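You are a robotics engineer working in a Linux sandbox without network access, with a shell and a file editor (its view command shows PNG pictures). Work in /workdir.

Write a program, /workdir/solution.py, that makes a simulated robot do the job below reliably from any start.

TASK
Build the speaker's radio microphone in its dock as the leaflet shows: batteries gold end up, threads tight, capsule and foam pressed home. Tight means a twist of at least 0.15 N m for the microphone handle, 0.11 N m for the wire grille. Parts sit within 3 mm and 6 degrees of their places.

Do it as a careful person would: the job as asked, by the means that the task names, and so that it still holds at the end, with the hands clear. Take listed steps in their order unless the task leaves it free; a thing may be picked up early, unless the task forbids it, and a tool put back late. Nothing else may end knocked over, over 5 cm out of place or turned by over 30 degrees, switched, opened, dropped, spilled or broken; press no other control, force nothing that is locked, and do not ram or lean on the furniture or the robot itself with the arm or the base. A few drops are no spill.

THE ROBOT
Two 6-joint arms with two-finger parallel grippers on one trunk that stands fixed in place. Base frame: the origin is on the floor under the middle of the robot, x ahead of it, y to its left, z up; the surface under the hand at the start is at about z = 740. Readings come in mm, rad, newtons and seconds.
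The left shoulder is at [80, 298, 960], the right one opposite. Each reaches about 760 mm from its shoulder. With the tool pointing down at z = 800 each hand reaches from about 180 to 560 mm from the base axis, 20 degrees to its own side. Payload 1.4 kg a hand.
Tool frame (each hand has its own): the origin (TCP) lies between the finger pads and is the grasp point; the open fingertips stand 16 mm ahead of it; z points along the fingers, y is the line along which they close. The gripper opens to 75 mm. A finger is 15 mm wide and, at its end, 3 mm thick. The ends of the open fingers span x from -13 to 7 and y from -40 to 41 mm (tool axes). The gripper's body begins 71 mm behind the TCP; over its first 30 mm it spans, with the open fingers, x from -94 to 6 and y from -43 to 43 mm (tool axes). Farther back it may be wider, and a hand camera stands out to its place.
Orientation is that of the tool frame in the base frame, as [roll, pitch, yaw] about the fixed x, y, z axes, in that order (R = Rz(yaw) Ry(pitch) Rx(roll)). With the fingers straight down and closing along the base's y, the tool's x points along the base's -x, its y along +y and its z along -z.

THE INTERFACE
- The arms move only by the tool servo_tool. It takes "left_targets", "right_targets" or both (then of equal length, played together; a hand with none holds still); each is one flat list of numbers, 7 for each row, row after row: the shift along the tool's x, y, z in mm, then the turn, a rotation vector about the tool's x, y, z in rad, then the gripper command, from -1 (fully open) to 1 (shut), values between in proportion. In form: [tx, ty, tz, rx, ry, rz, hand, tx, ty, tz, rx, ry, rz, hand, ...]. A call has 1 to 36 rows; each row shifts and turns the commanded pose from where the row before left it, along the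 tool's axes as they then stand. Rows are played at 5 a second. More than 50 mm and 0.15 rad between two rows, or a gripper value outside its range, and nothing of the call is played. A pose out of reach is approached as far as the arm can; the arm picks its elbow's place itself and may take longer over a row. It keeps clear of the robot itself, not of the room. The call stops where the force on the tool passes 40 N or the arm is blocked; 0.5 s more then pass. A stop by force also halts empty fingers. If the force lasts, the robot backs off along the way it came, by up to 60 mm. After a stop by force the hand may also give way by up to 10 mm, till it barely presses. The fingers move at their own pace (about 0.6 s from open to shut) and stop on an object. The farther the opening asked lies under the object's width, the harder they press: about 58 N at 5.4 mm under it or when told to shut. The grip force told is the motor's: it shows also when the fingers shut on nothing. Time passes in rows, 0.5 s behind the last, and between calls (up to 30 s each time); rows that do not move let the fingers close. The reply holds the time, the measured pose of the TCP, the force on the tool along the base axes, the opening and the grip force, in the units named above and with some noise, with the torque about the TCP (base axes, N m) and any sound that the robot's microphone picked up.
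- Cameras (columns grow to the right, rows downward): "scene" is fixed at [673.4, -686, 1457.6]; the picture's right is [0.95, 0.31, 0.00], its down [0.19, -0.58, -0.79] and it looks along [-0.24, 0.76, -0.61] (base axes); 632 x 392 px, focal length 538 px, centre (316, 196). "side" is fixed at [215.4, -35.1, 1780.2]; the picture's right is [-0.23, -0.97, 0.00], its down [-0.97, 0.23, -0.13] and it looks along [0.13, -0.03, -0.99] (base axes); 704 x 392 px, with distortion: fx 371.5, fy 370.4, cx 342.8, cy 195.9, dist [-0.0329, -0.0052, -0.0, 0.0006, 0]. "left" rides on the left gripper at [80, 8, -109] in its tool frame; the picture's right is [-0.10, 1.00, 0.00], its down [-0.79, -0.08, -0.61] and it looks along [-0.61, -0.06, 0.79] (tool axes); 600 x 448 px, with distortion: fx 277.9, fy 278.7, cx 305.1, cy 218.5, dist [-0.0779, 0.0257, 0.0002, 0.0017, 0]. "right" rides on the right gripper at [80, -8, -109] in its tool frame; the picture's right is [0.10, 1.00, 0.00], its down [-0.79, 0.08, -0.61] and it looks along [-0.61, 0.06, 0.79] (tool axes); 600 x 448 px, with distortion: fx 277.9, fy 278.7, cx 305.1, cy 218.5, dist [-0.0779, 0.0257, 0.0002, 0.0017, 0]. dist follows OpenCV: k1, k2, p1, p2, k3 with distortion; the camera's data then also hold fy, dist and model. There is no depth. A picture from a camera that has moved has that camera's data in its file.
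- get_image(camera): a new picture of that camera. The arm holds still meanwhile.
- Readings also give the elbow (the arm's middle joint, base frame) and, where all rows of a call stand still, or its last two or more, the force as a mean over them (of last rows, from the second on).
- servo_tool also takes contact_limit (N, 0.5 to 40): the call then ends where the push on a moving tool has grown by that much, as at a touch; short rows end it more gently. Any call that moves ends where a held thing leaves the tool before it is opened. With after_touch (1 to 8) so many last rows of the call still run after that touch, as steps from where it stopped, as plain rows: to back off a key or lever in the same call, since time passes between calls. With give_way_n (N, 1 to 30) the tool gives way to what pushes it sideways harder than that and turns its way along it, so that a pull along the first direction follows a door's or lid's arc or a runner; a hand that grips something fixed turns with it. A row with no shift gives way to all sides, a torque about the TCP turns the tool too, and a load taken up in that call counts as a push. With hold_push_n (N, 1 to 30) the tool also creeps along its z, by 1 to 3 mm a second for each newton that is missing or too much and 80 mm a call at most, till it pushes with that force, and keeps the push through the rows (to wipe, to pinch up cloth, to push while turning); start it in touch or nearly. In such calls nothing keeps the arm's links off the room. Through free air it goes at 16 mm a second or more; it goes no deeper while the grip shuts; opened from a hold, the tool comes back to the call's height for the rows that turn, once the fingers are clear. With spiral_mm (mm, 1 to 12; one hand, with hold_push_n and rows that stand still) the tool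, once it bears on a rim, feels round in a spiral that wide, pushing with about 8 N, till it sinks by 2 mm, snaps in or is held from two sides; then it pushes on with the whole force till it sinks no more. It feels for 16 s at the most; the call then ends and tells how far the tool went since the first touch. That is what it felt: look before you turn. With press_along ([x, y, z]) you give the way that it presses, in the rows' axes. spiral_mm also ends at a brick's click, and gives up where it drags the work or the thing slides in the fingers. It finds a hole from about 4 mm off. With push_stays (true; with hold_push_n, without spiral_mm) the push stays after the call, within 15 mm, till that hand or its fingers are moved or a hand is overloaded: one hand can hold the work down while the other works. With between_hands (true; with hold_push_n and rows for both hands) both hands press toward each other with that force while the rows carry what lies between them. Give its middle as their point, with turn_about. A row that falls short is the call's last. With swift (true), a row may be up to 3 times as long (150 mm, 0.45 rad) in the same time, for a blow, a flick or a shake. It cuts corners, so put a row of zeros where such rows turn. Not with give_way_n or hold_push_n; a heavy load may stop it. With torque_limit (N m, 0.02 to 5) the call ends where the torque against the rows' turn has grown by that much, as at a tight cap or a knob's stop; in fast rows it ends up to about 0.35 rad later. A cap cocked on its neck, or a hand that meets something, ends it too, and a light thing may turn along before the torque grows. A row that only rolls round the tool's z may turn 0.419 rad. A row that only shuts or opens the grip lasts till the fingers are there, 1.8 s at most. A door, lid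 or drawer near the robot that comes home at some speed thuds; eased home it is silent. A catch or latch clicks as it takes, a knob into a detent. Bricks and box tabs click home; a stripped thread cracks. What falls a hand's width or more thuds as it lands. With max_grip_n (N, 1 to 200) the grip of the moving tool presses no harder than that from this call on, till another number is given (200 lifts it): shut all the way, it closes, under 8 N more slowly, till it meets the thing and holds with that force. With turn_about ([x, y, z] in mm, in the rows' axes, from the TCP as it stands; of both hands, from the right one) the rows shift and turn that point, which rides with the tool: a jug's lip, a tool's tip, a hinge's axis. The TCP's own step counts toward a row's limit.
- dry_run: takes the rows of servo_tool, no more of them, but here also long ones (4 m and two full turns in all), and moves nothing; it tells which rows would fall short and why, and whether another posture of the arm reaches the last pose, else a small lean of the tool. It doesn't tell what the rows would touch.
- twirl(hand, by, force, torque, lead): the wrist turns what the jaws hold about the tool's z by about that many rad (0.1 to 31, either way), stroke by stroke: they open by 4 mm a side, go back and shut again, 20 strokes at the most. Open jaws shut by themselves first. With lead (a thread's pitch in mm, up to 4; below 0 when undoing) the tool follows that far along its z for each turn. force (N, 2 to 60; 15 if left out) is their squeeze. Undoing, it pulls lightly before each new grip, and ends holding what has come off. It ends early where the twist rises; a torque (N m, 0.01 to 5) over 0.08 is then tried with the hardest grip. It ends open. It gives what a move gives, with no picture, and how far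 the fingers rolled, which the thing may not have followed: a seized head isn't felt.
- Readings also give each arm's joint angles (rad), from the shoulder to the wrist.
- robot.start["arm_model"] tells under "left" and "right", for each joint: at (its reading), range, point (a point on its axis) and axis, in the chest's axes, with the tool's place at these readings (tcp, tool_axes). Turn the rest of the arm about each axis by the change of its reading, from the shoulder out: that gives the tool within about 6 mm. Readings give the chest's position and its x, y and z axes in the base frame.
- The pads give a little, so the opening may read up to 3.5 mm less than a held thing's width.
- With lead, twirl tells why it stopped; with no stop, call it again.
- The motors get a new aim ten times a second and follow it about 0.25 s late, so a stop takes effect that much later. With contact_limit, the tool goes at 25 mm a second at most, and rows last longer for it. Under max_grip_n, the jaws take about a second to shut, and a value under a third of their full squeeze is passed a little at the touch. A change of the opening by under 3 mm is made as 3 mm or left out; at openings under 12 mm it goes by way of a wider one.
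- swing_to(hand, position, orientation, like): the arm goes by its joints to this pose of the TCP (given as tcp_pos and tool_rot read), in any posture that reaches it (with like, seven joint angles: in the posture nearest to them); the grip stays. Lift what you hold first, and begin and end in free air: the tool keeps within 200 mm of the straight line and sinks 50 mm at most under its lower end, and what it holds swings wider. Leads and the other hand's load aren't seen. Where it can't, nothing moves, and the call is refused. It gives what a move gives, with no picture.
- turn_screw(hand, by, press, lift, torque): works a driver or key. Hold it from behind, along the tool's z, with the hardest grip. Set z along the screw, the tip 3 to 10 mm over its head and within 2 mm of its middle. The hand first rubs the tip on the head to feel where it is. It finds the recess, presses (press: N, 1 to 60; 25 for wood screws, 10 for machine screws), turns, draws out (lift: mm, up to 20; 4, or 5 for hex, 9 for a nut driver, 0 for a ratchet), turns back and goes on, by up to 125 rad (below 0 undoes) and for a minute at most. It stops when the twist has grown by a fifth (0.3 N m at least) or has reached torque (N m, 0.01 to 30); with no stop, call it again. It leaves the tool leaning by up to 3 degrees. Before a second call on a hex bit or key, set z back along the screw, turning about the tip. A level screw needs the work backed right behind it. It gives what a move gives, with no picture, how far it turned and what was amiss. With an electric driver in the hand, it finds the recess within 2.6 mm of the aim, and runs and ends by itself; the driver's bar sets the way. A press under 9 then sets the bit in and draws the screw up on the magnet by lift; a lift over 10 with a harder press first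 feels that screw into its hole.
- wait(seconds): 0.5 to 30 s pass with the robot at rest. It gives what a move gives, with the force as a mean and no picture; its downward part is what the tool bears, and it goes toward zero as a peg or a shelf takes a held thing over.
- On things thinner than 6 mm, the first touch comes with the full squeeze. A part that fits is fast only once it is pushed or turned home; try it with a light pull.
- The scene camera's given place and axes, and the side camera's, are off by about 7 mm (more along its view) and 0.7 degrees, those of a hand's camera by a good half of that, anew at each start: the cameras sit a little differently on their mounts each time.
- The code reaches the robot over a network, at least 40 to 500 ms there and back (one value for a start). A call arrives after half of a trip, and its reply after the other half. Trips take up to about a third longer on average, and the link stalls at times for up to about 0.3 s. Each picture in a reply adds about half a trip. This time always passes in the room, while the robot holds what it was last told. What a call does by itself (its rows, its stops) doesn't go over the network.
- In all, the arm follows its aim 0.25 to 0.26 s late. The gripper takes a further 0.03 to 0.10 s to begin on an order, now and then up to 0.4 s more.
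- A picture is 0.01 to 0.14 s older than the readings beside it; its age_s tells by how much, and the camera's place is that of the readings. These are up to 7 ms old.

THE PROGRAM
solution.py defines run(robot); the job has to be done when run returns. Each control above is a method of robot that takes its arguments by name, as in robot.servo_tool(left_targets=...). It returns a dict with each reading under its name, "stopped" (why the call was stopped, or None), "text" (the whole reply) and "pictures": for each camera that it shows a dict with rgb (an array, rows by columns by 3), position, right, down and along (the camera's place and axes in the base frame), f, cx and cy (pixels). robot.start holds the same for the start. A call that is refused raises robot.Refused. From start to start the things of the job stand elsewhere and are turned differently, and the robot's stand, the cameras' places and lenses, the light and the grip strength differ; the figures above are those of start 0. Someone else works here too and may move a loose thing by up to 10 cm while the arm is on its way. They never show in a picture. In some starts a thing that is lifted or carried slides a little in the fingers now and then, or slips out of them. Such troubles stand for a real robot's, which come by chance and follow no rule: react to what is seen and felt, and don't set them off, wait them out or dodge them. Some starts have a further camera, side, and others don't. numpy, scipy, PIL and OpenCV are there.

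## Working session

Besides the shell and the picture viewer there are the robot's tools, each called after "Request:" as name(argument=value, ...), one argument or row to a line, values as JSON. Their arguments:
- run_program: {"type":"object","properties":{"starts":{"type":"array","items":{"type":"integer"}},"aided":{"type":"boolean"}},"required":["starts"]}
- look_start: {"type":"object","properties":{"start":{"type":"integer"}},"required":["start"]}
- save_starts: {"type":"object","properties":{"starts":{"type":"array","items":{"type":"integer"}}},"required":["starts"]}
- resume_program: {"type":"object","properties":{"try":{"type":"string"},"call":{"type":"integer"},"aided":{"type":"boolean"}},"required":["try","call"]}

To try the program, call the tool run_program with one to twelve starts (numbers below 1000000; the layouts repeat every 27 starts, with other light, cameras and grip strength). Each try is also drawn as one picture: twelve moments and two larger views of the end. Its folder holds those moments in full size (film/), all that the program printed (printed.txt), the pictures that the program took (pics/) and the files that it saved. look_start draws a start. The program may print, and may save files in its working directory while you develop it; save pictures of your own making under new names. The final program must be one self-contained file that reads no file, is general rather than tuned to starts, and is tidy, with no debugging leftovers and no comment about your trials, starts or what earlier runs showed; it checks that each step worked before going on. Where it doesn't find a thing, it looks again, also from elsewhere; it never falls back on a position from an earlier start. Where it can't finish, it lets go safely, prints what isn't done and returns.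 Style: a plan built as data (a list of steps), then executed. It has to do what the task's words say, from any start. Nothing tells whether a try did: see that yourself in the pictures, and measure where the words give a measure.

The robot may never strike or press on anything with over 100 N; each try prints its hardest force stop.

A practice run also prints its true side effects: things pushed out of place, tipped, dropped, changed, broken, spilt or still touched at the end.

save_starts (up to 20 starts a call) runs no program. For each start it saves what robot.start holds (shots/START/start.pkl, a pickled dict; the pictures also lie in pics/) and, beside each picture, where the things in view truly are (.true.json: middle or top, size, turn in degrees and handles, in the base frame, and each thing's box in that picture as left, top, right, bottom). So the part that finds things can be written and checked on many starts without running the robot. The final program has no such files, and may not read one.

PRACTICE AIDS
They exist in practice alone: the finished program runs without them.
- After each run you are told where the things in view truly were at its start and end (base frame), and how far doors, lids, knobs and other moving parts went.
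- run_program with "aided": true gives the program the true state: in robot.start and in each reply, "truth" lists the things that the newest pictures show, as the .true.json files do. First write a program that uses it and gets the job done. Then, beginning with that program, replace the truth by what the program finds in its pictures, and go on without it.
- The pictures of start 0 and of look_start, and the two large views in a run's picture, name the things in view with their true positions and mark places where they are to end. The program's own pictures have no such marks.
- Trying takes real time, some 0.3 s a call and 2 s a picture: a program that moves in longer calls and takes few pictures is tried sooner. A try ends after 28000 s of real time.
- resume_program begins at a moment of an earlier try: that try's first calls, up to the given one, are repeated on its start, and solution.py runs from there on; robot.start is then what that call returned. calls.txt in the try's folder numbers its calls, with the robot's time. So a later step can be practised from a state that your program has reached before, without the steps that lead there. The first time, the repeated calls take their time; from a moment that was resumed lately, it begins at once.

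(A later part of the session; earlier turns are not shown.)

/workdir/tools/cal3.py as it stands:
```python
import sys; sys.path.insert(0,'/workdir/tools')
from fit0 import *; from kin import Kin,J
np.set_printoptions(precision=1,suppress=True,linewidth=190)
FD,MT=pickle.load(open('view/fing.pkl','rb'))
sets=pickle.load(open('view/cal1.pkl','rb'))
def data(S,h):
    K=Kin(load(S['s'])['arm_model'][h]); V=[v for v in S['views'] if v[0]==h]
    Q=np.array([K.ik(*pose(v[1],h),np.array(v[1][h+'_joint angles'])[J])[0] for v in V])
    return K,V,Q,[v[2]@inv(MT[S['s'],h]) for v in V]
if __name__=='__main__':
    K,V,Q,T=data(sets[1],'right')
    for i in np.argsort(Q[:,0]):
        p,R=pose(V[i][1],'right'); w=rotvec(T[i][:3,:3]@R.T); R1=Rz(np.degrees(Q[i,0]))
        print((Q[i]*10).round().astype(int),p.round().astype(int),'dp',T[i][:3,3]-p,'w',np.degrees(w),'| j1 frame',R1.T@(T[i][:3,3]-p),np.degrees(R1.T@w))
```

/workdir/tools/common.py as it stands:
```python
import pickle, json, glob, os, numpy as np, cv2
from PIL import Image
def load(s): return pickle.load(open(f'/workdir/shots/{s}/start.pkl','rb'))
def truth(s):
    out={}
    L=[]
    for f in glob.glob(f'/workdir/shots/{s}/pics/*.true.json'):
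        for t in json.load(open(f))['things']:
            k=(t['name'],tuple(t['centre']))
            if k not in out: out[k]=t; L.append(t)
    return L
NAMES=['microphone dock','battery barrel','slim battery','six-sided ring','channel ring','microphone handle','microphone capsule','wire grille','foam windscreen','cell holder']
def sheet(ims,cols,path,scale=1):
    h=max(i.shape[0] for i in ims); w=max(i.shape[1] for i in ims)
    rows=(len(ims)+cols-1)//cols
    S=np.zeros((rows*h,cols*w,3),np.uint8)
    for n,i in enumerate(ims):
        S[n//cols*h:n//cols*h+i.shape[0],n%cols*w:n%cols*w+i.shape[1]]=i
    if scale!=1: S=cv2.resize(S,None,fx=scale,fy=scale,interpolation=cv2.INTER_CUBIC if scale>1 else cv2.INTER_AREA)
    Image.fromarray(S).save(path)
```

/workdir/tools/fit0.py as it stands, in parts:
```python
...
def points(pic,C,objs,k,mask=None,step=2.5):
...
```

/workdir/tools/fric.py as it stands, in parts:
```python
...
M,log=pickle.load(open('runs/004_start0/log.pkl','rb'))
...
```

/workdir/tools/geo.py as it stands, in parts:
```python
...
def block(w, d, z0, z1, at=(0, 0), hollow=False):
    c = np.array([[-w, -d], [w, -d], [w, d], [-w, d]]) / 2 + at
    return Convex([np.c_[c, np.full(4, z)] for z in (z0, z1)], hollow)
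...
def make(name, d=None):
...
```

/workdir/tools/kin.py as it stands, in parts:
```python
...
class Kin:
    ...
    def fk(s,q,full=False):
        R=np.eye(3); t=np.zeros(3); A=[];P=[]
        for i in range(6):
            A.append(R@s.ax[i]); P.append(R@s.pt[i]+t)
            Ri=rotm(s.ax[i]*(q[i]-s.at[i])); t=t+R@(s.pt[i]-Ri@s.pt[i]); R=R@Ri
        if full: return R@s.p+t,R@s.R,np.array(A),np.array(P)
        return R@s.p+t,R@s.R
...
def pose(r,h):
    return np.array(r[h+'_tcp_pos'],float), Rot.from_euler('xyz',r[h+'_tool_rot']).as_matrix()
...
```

View /workdir/view/a.png

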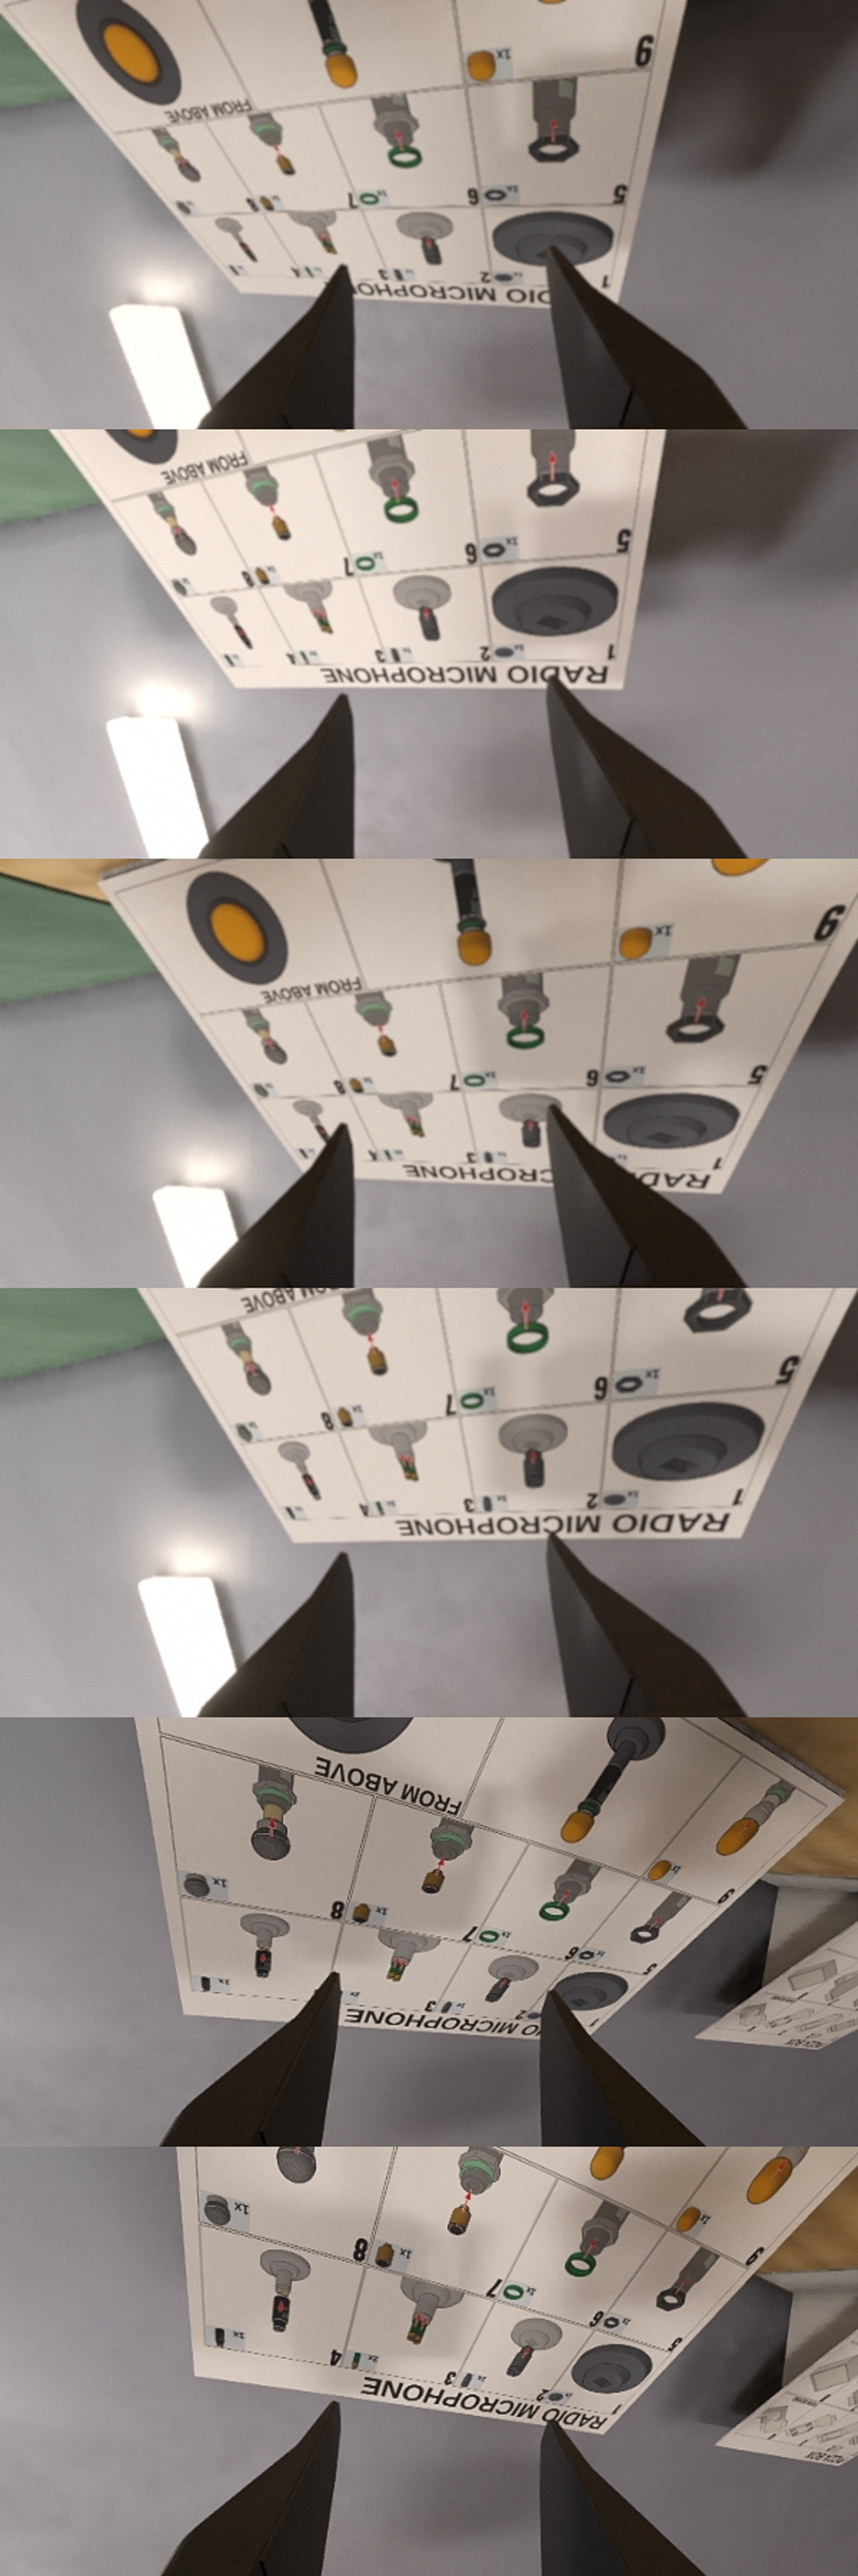

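```bash
cd /workdir; cat tools/cal4.py tools/cal2.py tools/fric.py; cat > /tmp/a.py <<'E'
import sys; sys.path.insert(0,'/workdir/tools')
from common import *; from kin import *
np.set_printoptions(precision=3,suppress=True,linewidth=170)
for s in (0,7):
  st=load(s); print(st['arm_model']['left']); print(st['chest position'],st['chest axes'])
print(st.keys())
L=pickle.load(open('runs/006_start5/log.pkl','rb'))
K={h:Kin(load(5)['arm_model'][h]) for h in ('left','right')}
E=[]
for e in L[2:]:
    h=e['cam']; p,R=pose(e['r'],h); p1,R1=K[h].fk(np.array(e['r'][h+'_joint angles'])[J]); E.append(np.r_[p1-p,1000*Rot.from_matrix(R1@R.T).as_rotvec()])
E=np.array(E); print(E.mean(0),E.std(0)); print(L[5]['r'])
for s in range(27):
    T=truth(s); lf=[t for t in T if 'leaflet' in t['name']]; ps=[t for t in T if t['name'] in NAMES[:-1]]
    print(s,[(t['name'][:10],t['centre'][:2],t['size'][:2],t['yaw']) for t in lf if 'pizza' not in t['name']],max(t['centre'][0]+min(t['size'][:2])/2 for t in ps),[t['centre'][:2] for t in T if 'holder' in t['name']])
E
python3 /tmp/a.py
```

```text
import sys; sys.path.insert(0,'/workdir/tools')
from cal3 import *
np.set_printoptions(precision=2,suppress=True,linewidth=190)
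def grav(K,q):
    p,R,A,P=K.fk(q,True)
    pts=[(1,(P[1]+P[2])/2,1.5),(2,(P[2]+P[3])/2,1.0),(3,P[4],.45),(4,P[5],.4),(5,p+R@[-35,0,-90],.7)]
    return np.array([sum(m*np.cross(c-P[j],[0,0,-9.81])@A[j] for l,c,m in pts if l>=j) for j in range(6)])/1000
# params: off6, base t3, base r3, tool t3, tool r3, grav6, backlash6, scale6, sin6, cos6
def fit(K,Q,T,mode,sg):
    G=np.array([grav(K,q) for q in Q]); F=[np.ones_like(Q),G,sg,Q-Q.mean(0),np.sign(G)]
    sig=np.r_[[.1]*6,[.01*('g' in mode)]*6,[.005*('b' in mode)]*6,[.02*('s' in mode)]*6,[.005*('G' in mode)]*6,[50]*3,[.02*('r' in mode)]*3,[1.]*3,[.005]*3]+1e-7
    x=np.zeros(len(sig)); W=np.r_[[1]*3,[230]*3]
    for it in range(8):
        A=[];b=[]
        for i,q in enumerate(Q):
            f=np.array([f[i] for f in F]); p,R,Jm=K.jac(q+(x[:30].reshape(5,6)*f).sum(0))
            c=K.pt[0]; Rb=rot(x[33:36]); p=c+Rb@(p-c)+x[30:33]+R@x[36:39]; R=Rb@R@rot(x[39:42])
            Z=np.zeros((3,3)); I=np.eye(3)
            A.append(np.hstack([Jm*k for k in f]+[np.block([[I,np.cross(I,p-c).T,R,Z],[Z,I,Z,R]])])*W[:,None])
            b.append(np.r_[T[i][:3,3]-p,rotvec(T[i][:3,:3]@R.T)]*W)
        A=np.vstack(A); e=np.array(b); b=e.ravel(); w=np.repeat(1/(1+(e**2).sum(1)/(9 if it>2 else 1e4)),6)/.5**2
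        x+=np.linalg.solve(A.T@(A*w[:,None])+np.diag(sig**-2),A.T@(w*b)-x/sig**2)
    return x,e/W*[1,1,1,57.3,57.3,57.3]
if __name__=='__main__':
 for S in sets:
  for h in ('left','right'):
    K,V,Q,T=data(S,h); sg=np.sign(np.diff(Q,axis=0,prepend=Q[:1])); print('==',S['s'],h)
    for mode in ('','g','gr','gb','gs'):
        x,e=fit(K,Q,T,mode,sg)
        print(f'{mode:4}',np.median(np.abs(e),0)*1.48,end=' ')
        if mode=='g': print('off',(x[:6]*1e3).round(),'base',x[30:33].round(1),'g',(x[6:12]*1e3).round(1),'tool',x[36:39].round(1),(x[39:]*1e3).round(1),end='')
        if mode=='gr': print((x[33:36]*1e3).round(1),end='')
        if mode=='gb': print((x[12:18]*1e3).round(1),end='')
        if mode=='gs': print((x[18:24]*1e3).round(1),end='')
        print()
import sys; sys.path.insert(0,'/workdir/tools')
from fit0 import *; from kin import Kin,J
from scipy.optimize import least_squares
np.set_printoptions(precision=2,suppress=True,linewidth=170)
FD,MT=pickle.load(open('view/fing.pkl','rb'))
sets=pickle.load(open('view/cal1.pkl','rb'))
def grav(K,q):
    p,R,A,P=K.fk(q,True)
    pts=[(1,(P[1]+P[2])/2,1.5),(2,(P[2]+P[3])/2,1.0),(3,P[4],.45),(4,P[5],.4),(5,p+R@[-35,0,-90],.7)]
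    return np.array([sum(m*np.cross(c-P[j],[0,0,-9.81])@A[j] for l,c,m in pts if l>=j) for j in range(6)])/1000
for S in sets:
  for h in ('left','right'):
    K=Kin(load(S['s'])['arm_model'][h]); V=[v for v in S['views'] if v[0]==h]
    Q=np.array([K.ik(*pose(v[1],h),np.array(v[1][h+'_joint angles'])[J])[0] for v in V]); G=np.array([grav(K,q) for q in Q])
    sg=np.sign(np.diff(Q,axis=0,prepend=Q[:1]))
    M0=MT[S['s'],h]
    def res(x,mode):
        out=[]
        for v,q,g,s in zip(V,Q,G,sg):
            dq=x[:6]/1000
            if 'g' in mode: dq=dq+x[12:18]*g/1000
            if 'b' in mode: dq=dq+x[18:24]*s/1000
            if 's' in mode: dq=dq+x[24:30]*(q-Q.mean(0))/1000
            T=frame(*K.fk(q+dq))@nudge(M0,np.r_[x[6:9],x[9:12]/1000])
            Tt=v[2]@inv(M0); T=T@inv(M0)
            out.append(np.r_[Tt[:3,3]-T[:3,3],np.degrees(rotvec(Tt[:3,:3]@T[:3,:3].T))*4])
        return np.array(out)
    print('==',S['s'],h,len(V),'raw',res(np.zeros(30),'').mean(0)/[1,1,1,4,4,4],res(np.zeros(30),'').std(0)/[1,1,1,4,4,4])
    for mode in ('','g','gb','gbs'):
        r=least_squares(lambda x:np.r_[res(x,mode).ravel(),x*.005],np.zeros(30),loss='soft_l1',f_scale=.5); e=res(r.x,mode)
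        print(f'{mode:4}',np.median(np.abs(e),0)*1.48/[1,1,1,4,4,4],'off',r.x[:6].round(0),'mount',r.x[6:12].round(1),*([('g',r.x[12:18].round(1).tolist())] if mode in('g','gbs') else []),*([r.x[18:24].round(1),r.x[24:].round(1)] if 's' in mode else []))
import sys,pickle; sys.path.insert(0,'/workdir/tools')
from kin import *
import cv2
from PIL import Image
np.set_printoptions(precision=1,suppress=True,linewidth=170)
M,log=pickle.load(open('runs/004_start0/log.pkl','rb'))
D=[]
for h,p,R,r in log:
    K=Kin(M[h]); q=np.array(r[h+'_joint angles'])[J]
    qc,_=K.ik(p,R,q); qm,_=K.ik(*pose(r,h),q)
    D.append((qc,qm,q))
D=np.array(D)
def plot(series,path,w=900,hh=130,lim=30):
    im=np.full((hh*len(series),w,3),255,np.uint8)
    for k,ss in enumerate(series):
        cv2.line(im,(0,k*hh+hh//2),(w,k*hh+hh//2),(200,200,200)); cv2.line(im,(0,k*hh),(w,k*hh),(0,0,0))
        for (x,y),c in ss:
            for a,b in zip(x,y): cv2.circle(im,(int(w/2+a/60*w/2),int(k*hh+hh/2-b/lim*hh/2)),2,c,-1)
    Image.fromarray(im).save(path)
e=(D[:,0]-D[:,1])*1000; dm=np.diff(D[:,1],axis=0,prepend=D[:1,1])*1000
cols=[(255,0,0),(0,160,0),(0,0,255),(200,0,200)]
seg=[slice(1,61),slice(63,123),slice(126,186),slice(188,248)]
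plot([[((dm[s,j],e[s,j]),c) for s,c in zip(seg,cols)] for j in range(6)],'view/a.png')
for i in range(40,61): print(e[i],dm[i])
{'at': [0.10036, 0.20508, 0.0, 1.53694, 1.39487, 1.56259, 0.09931], 'range': [[-2.58309, 3.01942], [-1.53589, 2.05949], [0.0, 0.0], [0.03491, 3.05433], [-1.53589, 1.53589], [0.03491, 3.10669], [-2.05949, 2.05949]], 'point': [[60.0, 300.0, -40.9], [79.9, 298.0, 0.0], [79.9, 298.0, 0.0], [133.4, 292.6, 258.5], [383.8, 267.4, 275.8], [423.4, 263.4, 202.0], [384.3, 267.1, 166.5]], 'axis': [[0.0, 0.0, -1.0], [0.1002, 0.995, 0.0], [0.0, 0.0, 0.0], [0.1002, 0.995, 0.0], [0.1002, 0.995, 0.0], [0.995, -0.1002, 0.0046], [-0.0037, 0.0087, 1.0]], 'slides': [False, False, False, False, False, False, False], 'tcp': [340.7, 266.0, 35.4], 'tool_axes': [[-1.0, 0.0011, -0.0037], [0.0011, 1.0, -0.0087], [0.0037, -0.0087, -1.0]]}
[-0.0, -0.0, 960.0] [[1.0, -0.0004, 0.0], [0.0004, 1.0, 0.0], [0.0, 0.0, 1.0]]
{'at': [0.71855, 0.18884, 0.0, 1.55334, 1.39644, 1.5694, 0.71471], 'range': [[-2.58309, 3.01942], [-1.53589, 2.05949], [0.0, 0.0], [0.03491, 3.05433], [-1.53589, 1.53589], [0.03491, 3.10669], [-2.05949, 2.05949]], 'point': [[60.0, 300.0, -40.9], [75.0, 286.8, 0.0], [75.0, 286.8, 0.0], [112.3, 254.2, 259.3], [301.7, 88.5, 276.7], [331.7, 62.4, 202.8], [302.0, 88.3, 167.4]], 'axis': [[0.0, 0.0, -1.0], [0.6583, 0.7527, 0.0], [0.0, 0.0, 0.0], [0.6583, 0.7527, 0.0], [0.6583, 0.7527, 0.0], [0.7527, -0.6583, 0.0031], [-0.0015, 0.0031, 1.0]], 'slides': [False, False, False, False, False, False, False], 'tcp': [258.2, 88.1, 36.3], 'tool_axes': [[-1.0, 0.0039, -0.0015], [0.0039, 1.0, -0.0031], [0.0015, -0.0031, -1.0]]}
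[0.2, -0.1, 960.2] [[1.0, -0.0004, 0.0], [0.0004, 1.0, 0.0], [0.0, 0.0, 1.0]]
dict_keys(['stopped', 'text', 'time', 'left_tcp_pos', 'left_tool_rot', 'left_force', 'left_ft_torque', 'left_gripper_width', 'left_grip_force', 'left_joint angles', 'left_elbow', 'right_tcp_pos', 'right_tool_rot', 'right_force', 'right_ft_torque', 'right_gripper_width', 'right_grip_force', 'right_joint angles', 'right_elbow', 'chest position', 'chest axes', 'pictures', 'arm_model'])
[ 0.034 -0.007  0.124 -0.001 -0.285  0.059] [0.283 0.275 0.295 0.848 1.153 1.135]
{'stopped': None, 'text': "time: 19.0\nleft_tcp_pos: [524.8, 144.7, 862.8]\nleft_tool_rot: [2.882, -0.176, 2.032]\nleft_force: [-2.4, 1.2, 0.6]\nleft_ft_torque: [-0.07, 0.02, 0.03]\nleft_gripper_width: 8.2\nleft_grip_force: 0.1\nleft_joint angles: [0.48, 1.182, 0.0, 0.52, 1.422, 1.885, -0.656]\nleft_elbow: [293.9, 178.0, 1059.9]\nright_tcp_pos: [282.0, -379.6, 979.9]\nright_tool_rot: [-3.138, 0.005, -3.14]\nright_force: [1.3, 0.2, 0.8]\nright_ft_torque: [0.02, 0.03, -0.03]\nright_gripper_width: 74.9\nright_grip_force: 0.0\nright_joint angles: [-0.29, 0.016, 0.0, 1.81, 1.311, 1.573, -0.291]\nright_elbow: [83.0, -307.0, 1224.0]\nleft joints allow a turn about the tool's z of: [1.396, -0.175]\nchest position: [0.0, 0.1, 960.0]\nchest axes: [[1.0, 0.0, 0.0], [0.0, 1.0, 0.0], [0.0, 0.0, 1.0]]", 'time': 19.0, 'left_tcp_pos': [524.8, 144.7, 862.8], 'left_tool_rot': [2.882, -0.176, 2.032], 'left_force': [-2.4, 1.2, 0.6], 'left_ft_torque': [-0.07, 0.02, 0.03], 'left_gripper_width': 8.2, 'left_grip_force': 0.1, 'left_joint angles': [0.48, 1.182, 0.0, 0.52, 1.422, 1.885, -0.656], 'left_elbow': [293.9, 178.0, 1059.9], 'right_tcp_pos': [282.0, -379.6, 979.9], 'right_tool_rot': [-3.138, 0.005, -3.14], 'right_force': [1.3, 0.2, 0.8], 'right_ft_torque':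 [0.02, 0.03, -0.03], 'right_gripper_width': 74.9, 'right_grip_force': 0.0, 'right_joint angles': [-0.29, 0.016, 0.0, 1.81, 1.311, 1.573, -0.291], 'right_elbow': [83.0, -307.0, 1224.0], "left joints allow a turn about the tool's z of": [1.396, -0.175], 'chest position': [0.0, 0.1, 960.0], 'chest axes': [[1.0, 0.0, 0.0], [0.0, 1.0, 0.0], [0.0, 0.0, 1.0]], 'truth': [{'name': 'microphone dock', 'centre': [400.0, -102.0, 755.0], 'size': [112.0, 112.0, 30.0], 'yaw': 90.0, 'tilt': 0, 'foot_top_z': [740.0, 770.0]}, {'name': 'battery barrel', 'centre': [321.0, 184.0, 778.0], 'size': [36.0, 36.0, 77.0], 'yaw': 43.0, 'tilt': 0, 'foot_top_z': [740.0, 817.0]}, {'name': 'slim battery', 'centre': [603.0, 69.0, 765.0], 'size': [14.0, 14.0, 50.0], 'yaw': 13.0, 'tilt': 0, 'foot_top_z': [740.0, 790.0]}, {'name': 'slim battery', 'centre': [479.0, 49.0, 765.0], 'size': [14.0, 14.0, 50.0], 'yaw': 160.0, 'tilt': 0, 'foot_top_z': [740.0, 790.0]}, {'name': 'six-sided ring', 'centre': [545.0, 180.0, 744.0], 'size': [44.0, 51.0, 9.0], 'yaw': 138.0, 'tilt': 0, 'foot_top_z': [740.0, 749.0]}, {'name': 'channel ring', 'centre': [601.0, -130.0, 744.0], 'size': [40.0, 40.0, 9.0], 'yaw': 60.0, 'tilt': 0, 'foot_top_z': [740.0, 749.0]}, {'name': 'microphone handle', 'centre': [573.0, -63.0, 760.0], 'size': [40.0, 40.0, 105.0], 'yaw': 55.0, 'tilt': 89, 'foot_top_z': [734.0, 785.0]}, {'name': 'microphone capsule', 'centre': [549.0, 58.0, 751.0], 'size': [23.0, 23.0, 33.0], 'yaw': -102.0, 'tilt': 90, 'foot_top_z': [740.0, 763.0]}, {'name': 'wire grille', 'centre': [547.0, -209.0, 766.0], 'size': [49.0, 49.0, 52.0], 'yaw': -123.0, 'tilt': 0, 'foot_top_z': [740.0, 792.0]}, {'name': 'foam windscreen', 'centre': [559.0, -335.0, 763.0], 'size': [59.0, 59.0, 46.0], 'yaw': 13.0, 'tilt': 0, 'foot_top_z': [740.0, 786.0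]}, {'name': 'cell holder', 'centre': [398.0, 63.0, 753.0], 'size': [150.0, 60.0, 26.0], 'yaw': -90.0, 'tilt': 0, 'foot_top_z': [740.0, 766.0]}, {'name': 'pizza box inner wall', 'centre': [426.0, 318.0, 741.0], 'handles': [[426.0, 301.0, 741.0]], 'moves': 'turns', 'axis': [-1.0, 0.0, 0.0], 'pivot': [426.0, 343.0, 741.0], 'now': 0.0, 'shut_open': [90.0, 0.0]}, {'name': 'pizza box wall top', 'centre': [426.0, 346.0, 741.0], 'moves': 'turns', 'axis': [-1.0, 0.0, 0.0], 'pivot': [426.0, 350.0, 741.0], 'now': -0.0, 'shut_open': [90.0, 0.0]}, {'name': 'pizza box right front ear', 'centre': [538.0, 374.0, 741.0], 'handles': [[533.0, 351.0, 741.0]], 'moves': 'turns', 'axis': [-1.0, 0.0, 0.0], 'pivot': [538.0, 403.0, 741.0], 'now': -0.0, 'shut_open': [90.0, 0.0]}, {'name': 'dip', 'centre': [628.0, 378.0, 763.0], 'size': [46.0, 46.0, 27.0], 'yaw': -90.0, 'tilt': 0, 'foot_top_z': [750.0, 777.0]}, {'name': 'pizza box front wall', 'centre': [426.0, 374.0, 741.0], 'moves': 'turns', 'axis': [-1.0, 0.0, 0.0], 'pivot': [426.0, 400.0, 741.0], 'now': -0.0, 'shut_open': [90.0, 0.0]}]}
0 [] 596.0 [[398.0, 213.0]]
1 [] 725.0 [[498.0, -222.0]]
2 [] 663.5 [[448.0, -72.0], [448.0, 213.0]]
3 [] 645.5 [[398.0, -222.0]]
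4 [] 575.5 [[298.0, -72.0], [298.0, 213.0]]
5 [] 621.0 [[398.0, -222.0], [398.0, 63.0]]
6 [] 700.0 [[448.0, -122.0]]
7 [] 600.0 [[348.0, -172.0], [348.0, 113.0]]
8 [] 647.0 [[398.0, 263.0], [398.0, -22.0]]
9 [] 601.5 [[348.0, 113.0], [348.0, -172.0]]
10 [] 485.5 [[298.0, 213.0]]
11 [] 649.5 [[398.0, 213.0]]
12 [] 573.0 [[398.0, 113.0]]
13 [] 589.0 [[348.0, -72.0]]
14 [] 590.0 [[348.0, -22.0]]
15 [] 592.0 [[348.0, 263.0], [348.0, -22.0]]
16 [] 529.0 [[298.0, 63.0], [298.0, -222.0]]
17 [] 552.0 [[298.0, 113.0]]
18 [] 492.0 [[298.0, 113.0], [298.0, -172.0]]
19 [] 669.5 [[398.0, 163.0]]
20 [] 544.0 [[298.0, -122.0], [298.0, 163.0]]
21 [] 645.0 [[398.0, 213.0], [398.0, -72.0]]
22 [] 597.0 [[348.0, 113.0], [348.0, -172.0]]
23 [] 581.5 [[398.0, -222.0], [398.0, 63.0]]
24 [('leaflet', [703.0, 81.0], [420.0, 193.0], -95.0)] 618.0 [[298.0, -122.0], [298.0, 163.0]]
25 [] 693.0 [[448.0, 113.0]]
26 [] 587.0 [[398.0, 213.0], [398.0, -72.0]]
```

```bash
mkdir -p /workdir/src; cd /workdir
cat > src/a_geo.py <<'E'
import cv2
import numpy as np
from scipy.spatial.transform import Rotation

TABLE = 740.0
X, Y, Z = np.eye(3)


# ---------------------------------------------------------------- frames

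def rot(v):
    return Rotation.from_rotvec(v).as_matrix()


def rotvec(R):
    return Rotation.from_matrix(R).as_rotvec()


def frame(p=(0, 0, 0), R=np.eye(3)):
    p, R = np.asarray(p, float), np.asarray(R, float)
    T = np.zeros(np.broadcast_shapes(p.shape[:-1], R.shape[:-2]) + (4, 4))
    T[..., :3, :3], T[..., :3, 3], T[..., 3, 3] = R, p, 1
    return T


def turn(axis, angle, about=np.zeros(3)):
    R = rot(np.asarray(angle, float)[..., None] * axis)
    return frame(about - R @ about, R)


def inv(T):
    R = np.swapaxes(T[..., :3, :3], -1, -2)
    return frame(-(R @ T[..., :3, 3:])[..., 0], R)


def apply(T, P):
    P = np.asarray(P, float)
    if P.ndim == 1:
        return T[..., :3, :3] @ P + T[..., :3, 3]
    return P @ np.swapaxes(T[..., :3, :3], -1, -2) + T[..., None, :3, 3]


def norm(v):
    return np.linalg.norm(v, axis=-1)


def unit(v):
    return v / (norm(v)[..., None] + 1e-12)


def step(d):
    """The frame that a shift and a rotation vector make."""
    return frame(d[:3], rot(d[3:]))


def unstep(T):
    return np.r_[T[:3, 3], rotvec(T[:3, :3])]


def adjoint(T):
    """Carries a small step from the axes of T into the axes that T is given in."""
    R = T[:3, :3]
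    return np.block([[R, np.cross(T[:3, 3], R.T).T], [np.zeros((3, 3)), R]])


DOWN = turn(Y, np.pi)
E
cat > src/b_chain.py <<'E'
# ---------------------------------------------------------------- arm kinematics

JOINTS = [0, 1, 3, 4, 5, 6]


class Chain:
    """One arm: a swivel, three parallel hinges and a two-axis wrist."""

    def __init__(self, model, chest):
        self.at = np.array(model['at'])[JOINTS]
        self.axes = unit(np.array(model['axis'])[JOINTS])
        self.points = np.array(model['point'])[JOINTS] + chest
        self.low, self.high = np.array(model['range'])[JOINTS].T
        self.tool = frame(np.add(model['tcp'], chest), rot(rotvec(np.transpose(model['tool_axes']))))
        self.foot = self.points[0]
        self.wrist = self.points[4] + self.axes[4] * (self.axes[4] @ (self.points[5] - self.points[4]))
        self.plane = frame(self.foot, np.c_[np.cross(self.axes[1], Z), self.axes[1], Z])

    def links(self, q):
        T, out = np.eye(4), []
        for i in range(6):
            T = T @ turn(self.axes[i], q[..., i] - self.at[i], self.points[i])
            out.append(T)
        return out

    def fk(self, q):
        return self.links(q)[-1] @ self.tool

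    def twists(self, q):
        """Each joint's motion as a small step in base axes, one column a joint."""
        L = self.links(q)
        return np.array([adjoint(L[i]) @ np.r_[np.cross(self.points[i], self.axes[i]), self.axes[i]]
                         for i in range(6)]).T

    def weight(self, q):
        """A rough gravity torque on each joint, N m."""
        L, P = self.links(q), self.points
        masses = [(1, (P[1] + P[2]) / 2, 1.5), (2, (P[2] + P[3]) / 2, 1.), (3, P[4], .45), (4, P[5], .4),
                  (5, apply(self.tool, [-35, 0, -90]), .7)]
        tw = self.twists(q)
        torque = np.zeros(6)
        for link, centre, kg in masses:
            rise = (tw[:3] + np.cross(tw[3:].T, apply(L[link], centre)).T)[2]
            torque[:link + 1] -= kg * 9.81e-3 * rise[:link + 1]
        return torque

    def ik(self, T):
        """Joint angles for tool poses, elbow up; not a number where the wrist is out of reach."""
        to_plane = inv(self.plane)
        W = apply(to_plane @ T, apply(inv(self.tool), self.wrist))
        swivel = np.arctan2(W[..., 1], W[..., 0])
        a = self.axes @ self.plane[:3, :3]
        rest = np.c_[a[4], np.cross(a[5], a[4]), a[5]]
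        R = (turn(Z, -swivel) @ to_plane @ T @ inv(self.tool) @ self.plane)[..., :3, :3]
        lean = np.arcsin(np.clip(a[5, 1], -1, 1))
        z = R @ a[5]
        side = np.arcsin(np.clip(z[..., 1], -1, 1))
        pitch = (np.arctan2(z[..., 0], z[..., 2]) - np.arctan2(a[5, 0], a[5, 2]) + np.pi) % (2 * np.pi) - np.pi
        yaw = (side - lean) * np.sign(np.cross(a[4], a[5])[1])
        spin = rest.T @ (turn(a[4], -yaw) @ turn(Y, -pitch))[..., :3, :3] @ R @ rest
        roll = np.arctan2(spin[..., 1, 0], spin[..., 0, 0])
        shoulder, elbow, hinge, wrist = (complex(p[2], p[0]) for p in apply(to_plane, [*self.points[1:4], self.wrist]))
        goal = W[..., 2] + 1j * np.hypot(W[..., 0], W[..., 1]) - (wrist - hinge) * np.exp(1j * pitch) - shoulder
        upper, fore = elbow - shoulder, hinge - elbow
        with np.errstate(invalid='ignore'):
            bend = np.arccos((abs(goal) ** 2 - abs(upper) ** 2 - abs(fore) ** 2) / (2 * abs(upper) * abs(fore)))
        bend = bend - np.angle(fore / upper)
        lift = np.angle(goal / (upper + fore * np.exp(1j * bend)))
        q = self.at + np.stack([swivel * a[0, 2], lift, bend, pitch - lift - bend, yaw, roll], -1)
        middle = (self.low + self.high) / 2
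        return (q - middle + np.pi) % (2 * np.pi) - np.pi + middle

    def room(self, q):
        """How far the joints are from their nearest stop, rad."""
        return np.nan_to_num(np.minimum(q - self.low, self.high - q).min(-1), nan=-1.)
E
cat > /tmp/a.py <<'E'
import sys,time; sys.path.insert(0,'/workdir/tools')
from common import *
exec(open('src/a_geo.py').read()); exec(open('src/b_chain.py').read())
np.set_printoptions(precision=4,suppress=True,linewidth=170)
for s in (0,7,13):
  st=load(s)
  for h in ('left','right'):
    C=Chain(st['arm_model'][h],st['chest position'])
    q=np.random.uniform(C.low,C.high,(2000,6)); q[:,0]*=.4; q[:,1]=np.random.uniform(-.3,1.5,2000); q[:,2]=np.random.uniform(.3,2.3,2000)
    T=C.fk(q); t=time.time(); q2=C.ik(T); t=time.time()-t
    e=np.abs(q2-q); print(np.nanmedian(e,0),np.mean(e.max(1)<.01),t, np.nanmedian(np.abs(C.fk(np.nan_to_num(q2))-T)[:,:3,3],0))
print(C.weight(C.at))
E
python3 /tmp/a.py
```

```text
[0.     0.0001 0.0002 0.0002 0.     0.0001] 0.9875 0.0023779869079589844 [0.0202 0.0148 0.0269]
[0.0001 0.0001 0.0001 0.0001 0.0001 0.0001] 0.9835 0.0020847320556640625 [0.0209 0.0304 0.0089]
[0.     0.     0.     0.0001 0.     0.    ] 0.986 0.0019330978393554688 [0.0084 0.0127 0.0042]
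[0.0001 0.0002 0.0003 0.0002 0.     0.0001] 0.98 0.0020117759704589844 [0.0297 0.0304 0.029 ]
[0.     0.0001 0.0001 0.0001 0.     0.    ] 0.9895 0.001882791519165039 [0.014  0.0144 0.0133]
[0.0001 0.0001 0.0001 0.0002 0.0001 0.0001] 0.9815 0.0017626285552978516 [0.0282 0.0457 0.0139]
[ 0.      7.5152  5.1983  0.1301  0.0362 -0.0006]<string>:68: RuntimeWarning: invalid value encountered in divide
```

```bash
cd /workdir; cat > solution.py <<'E'
import sys,pickle
exec(open('/workdir/src/a_geo.py').read()); exec(open('/workdir/src/b_chain.py').read())
np.set_printoptions(precision=2,suppress=True,linewidth=170)
BAND=np.array([3.5,16,5,2,5,5])*1e-3
class A:
    def __init__(s,robot,h):
        s.robot,s.h=robot,h; s.c=Chain(robot.start['arm_model'][h],robot.start['chest position']); s.g=-1; s.log=[]
        s.read(robot.start); s.aim=s.q.copy(); s.true=s.T.copy()
    def read(s,r):
        s.r=r; s.T=frame(r[s.h+'_tcp_pos'],Rotation.from_euler('xyz',r[s.h+'_tool_rot']).as_matrix()); s.q=s.c.ik(s.T)
    def play(s,Q,tag='',**k):
        T=s.c.fk(np.array([s.aim,*Q])); rows=[]
        for a,b in zip(T,T[1:]):
            d=unstep(inv(a)@b); rows+=[*map(float,d),s.g]; s.true=s.true@step(d)
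        q0=s.q; s.read(s.robot.servo_tool(**{s.h+'_targets':rows},**k)); s.aim=np.array(Q[-1])
        s.log.append(dict(tag=tag,q0=q0,q=s.q,aim=s.aim.copy(),true=s.c.ik(s.true),r={k:v for k,v in s.r.items() if k not in('text','truth')}))
        if s.r['stopped']: print(s.r['stopped'])
    def to(s,q,tag=''):
        n=int(max(np.abs(q-s.aim).max()/.06,0))+1
        s.play([s.aim+(q-s.aim)*(i+1)/n for i in range(n)],tag)
def run(robot):
    a=A(robot,'left'); rng=np.random.default_rng(1)
    T0=frame([350,150,930])@DOWN; a.to(a.c.ik(T0))
    for mode in ('ff','ff4','dither'):
        E=[]
        for k in range(14):
            T=frame(rng.normal(size=3)*6)@T0@turn(Z,rng.normal()*.05); q=a.c.ik(T); e=[]
            for it in range(5):
                err=q-a.q
                if mode=='dither':
                    if it==0: mid=q.copy()
                    else: mid=mid+err*.8
                    a.play([mid+BAND*f for f in (1.6,1.6,-1.4,-1.4,1.15,1.15,-.9,-.9,.6,0)],mode)
                else:
                    slack=np.clip(a.aim-a.q,-BAND,BAND)
                    goal=a.aim+err+np.where(np.abs(err)>.0006,BAND*np.sign(err)-slack,0)
                    n=1 if mode=='ff' else 4
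                    a.play([a.aim+(goal-a.aim)*(i+1)/n for i in range(n)],mode)
                e.append([norm((a.T-T)[:2,3]),abs((a.T-T)[2,3])])
            E.append(e)
        print(mode,'median',np.median(E,0).T,'\n max',np.max(E,0).T)
    a.g=1
    for p in ([330,330],):
        a.to(a.c.ik(frame([260,60,900])@DOWN))
        for z in list(range(790,730,-3))+list(range(733,790,3)):
            a.to(a.c.ik(frame([260,-20,z])@DOWN),'press')
            print(z,a.T[:3,3],a.r['left_force'],(a.aim-a.q)*1e3)
    pickle.dump(a.log,open('log.pkl','wb'))
E
python3 - <<'E'
import sys; sys.path.insert(0,'/workdir/tools')
from common import *
print([(t['name'],t['centre'],t.get('size')) for t in truth(16) if t['centre'][0]<330])
E
```

```text
[('battery barrel', [198.0, -29.0, 778.0], [36.0, 36.0, 77.0]), ('slim battery', [232.0, 73.0, 765.0], [14.0, 14.0, 50.0]), ('wire grille', [266.0, -120.0, 766.0], [49.0, 49.0, 52.0]), ('cell holder', [298.0, 63.0, 753.0], [150.0, 60.0, 26.0]), ('capsule holder', [298.0, -222.0, 748.0], [44.0, 44.0, 16.0]), ('pizza box inner wall', [326.0, 318.0, 741.0], None), ('pizza box wall top', [326.0, 346.0, 741.0], None), ('pizza box front wall', [326.0, 374.0, 741.0], None), ('pizza box left front ear', [215.0, 374.0, 741.0], None)]
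```

```bash
cd /workdir; sed -i 's/frame(\[260,60,900\])/frame([365,10,900])/; s/frame(\[260,-20,z\])/frame([365,10,z])/; s/range(790,730,-3))+list(range(733,790,3))/range(780,712,-4))+list(range(720,780,4))/' solution.py
```

```text
(no output)
```

Request:
run_program(
  starts=[16],
  aided=true,
)

```text
start 16: the program ran to its end; ended at 407 s after 244 calls; force stops 0; side effects: none; picture: runs/007_start16/film.png
truly, at the start (base frame, mm): microphone dock middle [402.0, -94.0, 755.0], turned -11.0 degrees; battery barrel middle [198.0, -29.0, 778.0], turned -150.0 degrees; slim battery middle [522.0, -6.0, 765.0], turned -92.0 degrees; slim battery middle [232.0, 73.0, 765.0], turned 179.0 degrees; six-sided ring middle [446.0, 54.0, 744.0], turned 48.0 degrees; channel ring middle [412.0, -331.0, 744.0], turned 156.0 degrees; microphone handle middle [440.0, 183.0, 760.0], turned -128.0 degrees; microphone capsule middle [501.0, -88.0, 751.0], turned -113.0 degrees; wire grille middle [266.0, -120.0, 766.0], turned -41.0 degrees; foam windscreen middle [495.0, -253.0, 763.0], turned 103.0 degrees; cell holder middle [298.0, 63.0, 753.0], turned -90.0 degrees; capsule holder middle [298.0, -222.0, 748.0], turned -90.0 degrees; pizza box inner wall middle [326.0, 318.0, 741.0], turned to 0.0 degrees (shut 90.0, open 0.0); pizza box wall top middle [326.0, 346.0, 741.0], turned to -0.0 degrees (shut 90.0, open 0.0); pizza box front wall middle [326.0, 374.0, 741.0], turned to -0.0 degrees (shut 90.0, open 0.0); pizza box left front ear middle [215.0, 374.0, 741.0], turned to -0.0 degrees (shut 90.0, open 0.0)
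truly, at the end (base frame, mm): microphone dock middle [402.0, -94.0, 755.0], turned -11.0 degrees; battery barrel middle [198.0, -29.0, 778.0], turned -150.0 degrees; slim battery middle [522.0, -6.0, 765.0], turned -92.0 degrees; slim battery middle [232.0, 73.0, 765.0], turned 179.0 degrees; six-sided ring middle [533.0, 65.0, 744.0], turned 52.0 degrees; channel ring middle [412.0, -331.0, 744.0], turned 156.0 degrees; microphone handle middle [440.0, 183.0, 760.0], turned -128.0 degrees; microphone capsule middle [501.0, -88.0, 751.0], turned -113.0 degrees; wire grille middle [266.0, -120.0, 766.0], turned -41.0 degrees; foam windscreen middle [495.0, -253.0, 763.0], turned 103.0 degrees; cell holder middle [298.0, 63.0, 753.0], turned -90.0 degrees; capsule holder middle [298.0, -222.0, 748.0], turned -90.0 degrees; pizza box inner wall middle [326.0, 318.0, 741.0], turned to 0.0 degrees (shut 90.0, open 0.0); pizza box wall top middle [326.0, 346.0, 741.0], turned to -0.0 degrees (shut 90.0, open 0.0); leaflet middle [672.0, -155.0, 873.0], turned -89.0 degrees; pizza box front wall middle [326.0, 374.0, 741.0], turned to -0.0 degrees (shut 90.0, open 0.0)
truly, parts that move: pizza box inner wall turns from 90 (shut) to 0 (open) degrees: 0 at the start, 0 to 0 on the way, 0 at the end; pizza box wall top turns from 90 (shut) to 0 (open) degrees: -0 at the start, -0 to -0 on the way, -0 at the end; pizza box front wall turns from 90 (shut) to 0 (open) degrees: -0 at the start, -0 to -0 on the way, -0 at the end; pizza box left front ear turns from 90 (shut) to 0 (open) degrees: -0 at the start, -0 to -0 on the way, -0 at the end; pizza box right front ear turns from 90 (shut) to 0 (open) degrees: -0 at the start, -0 to -0 on the way, -0 at the end
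.5 779.5] [-0.2, -0.1, -0.1] [ 2.4  14.88  6.61 -6.26  1.18  4.04]
768 [367.8   8.8 775. ] [1.3, -0.9, 0.5] [ 2.11 13.74  6.26 -7.59  0.9   3.73]
764 [368.6   8.6 770.3] [-0.1, 0.6, 0.6] [ 2.99 12.61  5.71 -3.1   1.19  4.63]
760 [369.    8.  766.8] [0.3, 0.1, 0.2] [ 2.3  12.    9.32 -5.33  0.54  3.95]
756 [368.2   8.3 762.4] [1.3, -0.8, -0.2] [ 1.82 11.07  8.85 -7.51  0.9   3.45]
752 [368.5   8.4 758.6] [-1.0, -0.3, -0.8] [ 2.41 11.11  9.73 -8.43  0.91  4.03]
748 [368.9   8.1 757.3] [0.1, 0.4, 4.0] [  2.79  16.8   10.98 -13.32   1.82   4.42]
744 [369.    8.2 756.9] [-1.2, 1.5, 4.7] [  3.1   24.3   12.57 -22.42   1.83   4.73]
740 [368.9   8.  756.8] [-0.2, 1.1, 5.8] [  2.62  32.4   14.34 -32.29   1.82   4.25]
736 [368.7   7.8 756.6] [-1.1, 1.4, 8.1] [  2.    40.72  15.23 -41.5    1.81   3.64]
732 [369.    8.2 756.3] [-1.1, 1.7, 8.3] [  3.1   48.97  15.82 -50.34   1.83   4.73]
728 [368.8   8.  755.9] [-1.6, 1.6, 10.8] [  2.48  57.16  16.07 -58.77   1.82   4.11]
724 [368.6   7.8 755.7] [-1.1, 2.1, 12.4] [  1.86  65.88  16.17 -67.6    1.81   3.5 ]
720 [368.4   7.6 755.4] [-0.8, 2.4, 14.0] [  1.25  74.53  15.95 -76.02   1.8    2.88]
716 [368.5   7.4 755.2] [-1.0, 2.8, 16.4] [  1.37  77.12  27.12 -95.55   2.67   2.97]
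720 [368.6   7.5 755.6] [-1.5, 2.8, 13.3] [  1.68  68.59  27.57 -87.47   2.67   3.28]
724 [368.9   7.9 755.9] [-0.9, 1.8, 11.8] [  3.33  61.25  25.2  -76.5    4.23   4.93]
728 [368.9   7.9 756.3] [-0.7, 1.6, 10.4] [  3.33  53.02  25.03 -68.1    4.23   4.93]
732 [369.    8.  756.4] [-0.2, 1.2, 9.0] [  3.64  44.28  24.51 -58.84   4.24   5.24]
736 [368.9   7.8 756.8] [1.0, 1.5, 7.3] [  3.16  36.13  24.18 -50.35   4.23   4.76]
740 [369.    7.6 757. ] [-0.1, 0.9, 6.3] [  2.97  27.15  24.58 -41.77   4.23   4.56]
744 [369.5   8.1 757.3] [1.4, -0.1, 4.5] [  4.51  19.    23.79 -32.84   4.24   6.1 ]
748 [369.1   7.8 757.5] [1.1, -1.0, 4.4] [  2.7   12.47  19.78 -21.39   2.18   4.31]
752 [368.4   7.6 757.9] [1.3, 0.6, 2.0] [  1.85   5.04  17.68 -13.39   3.45   3.44]
756 [368.5   7.9 758.3] [3.4, -0.8, 0.6] [ 2.49 -1.82 14.83 -3.7   3.45  4.09]
760 [367.7   8.6 758.5] [1.0, -1.1, -0.1] [ 2.41 -9.41 12.    2.51  3.04  4.  ]
764 [366.   10.2 758.9] [0.7, -1.1, 0.0] [  2.62 -16.69   8.63   3.82   2.72   4.22]
768 [365.8  10.4 763.7] [0.8, -0.6, -0.6] [  2.68 -13.94   6.82   2.89   2.72   4.28]
772 [363.9  11.6 766. ] [-0.2, 0.0, -0.2] [  2.26 -17.01   3.72   0.47   3.32   3.91]
776 [363.   12.8 768.8] [-1.0, 0.1, -0.5] [  3.12 -18.43   0.26   0.35   3.53   4.81]
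```

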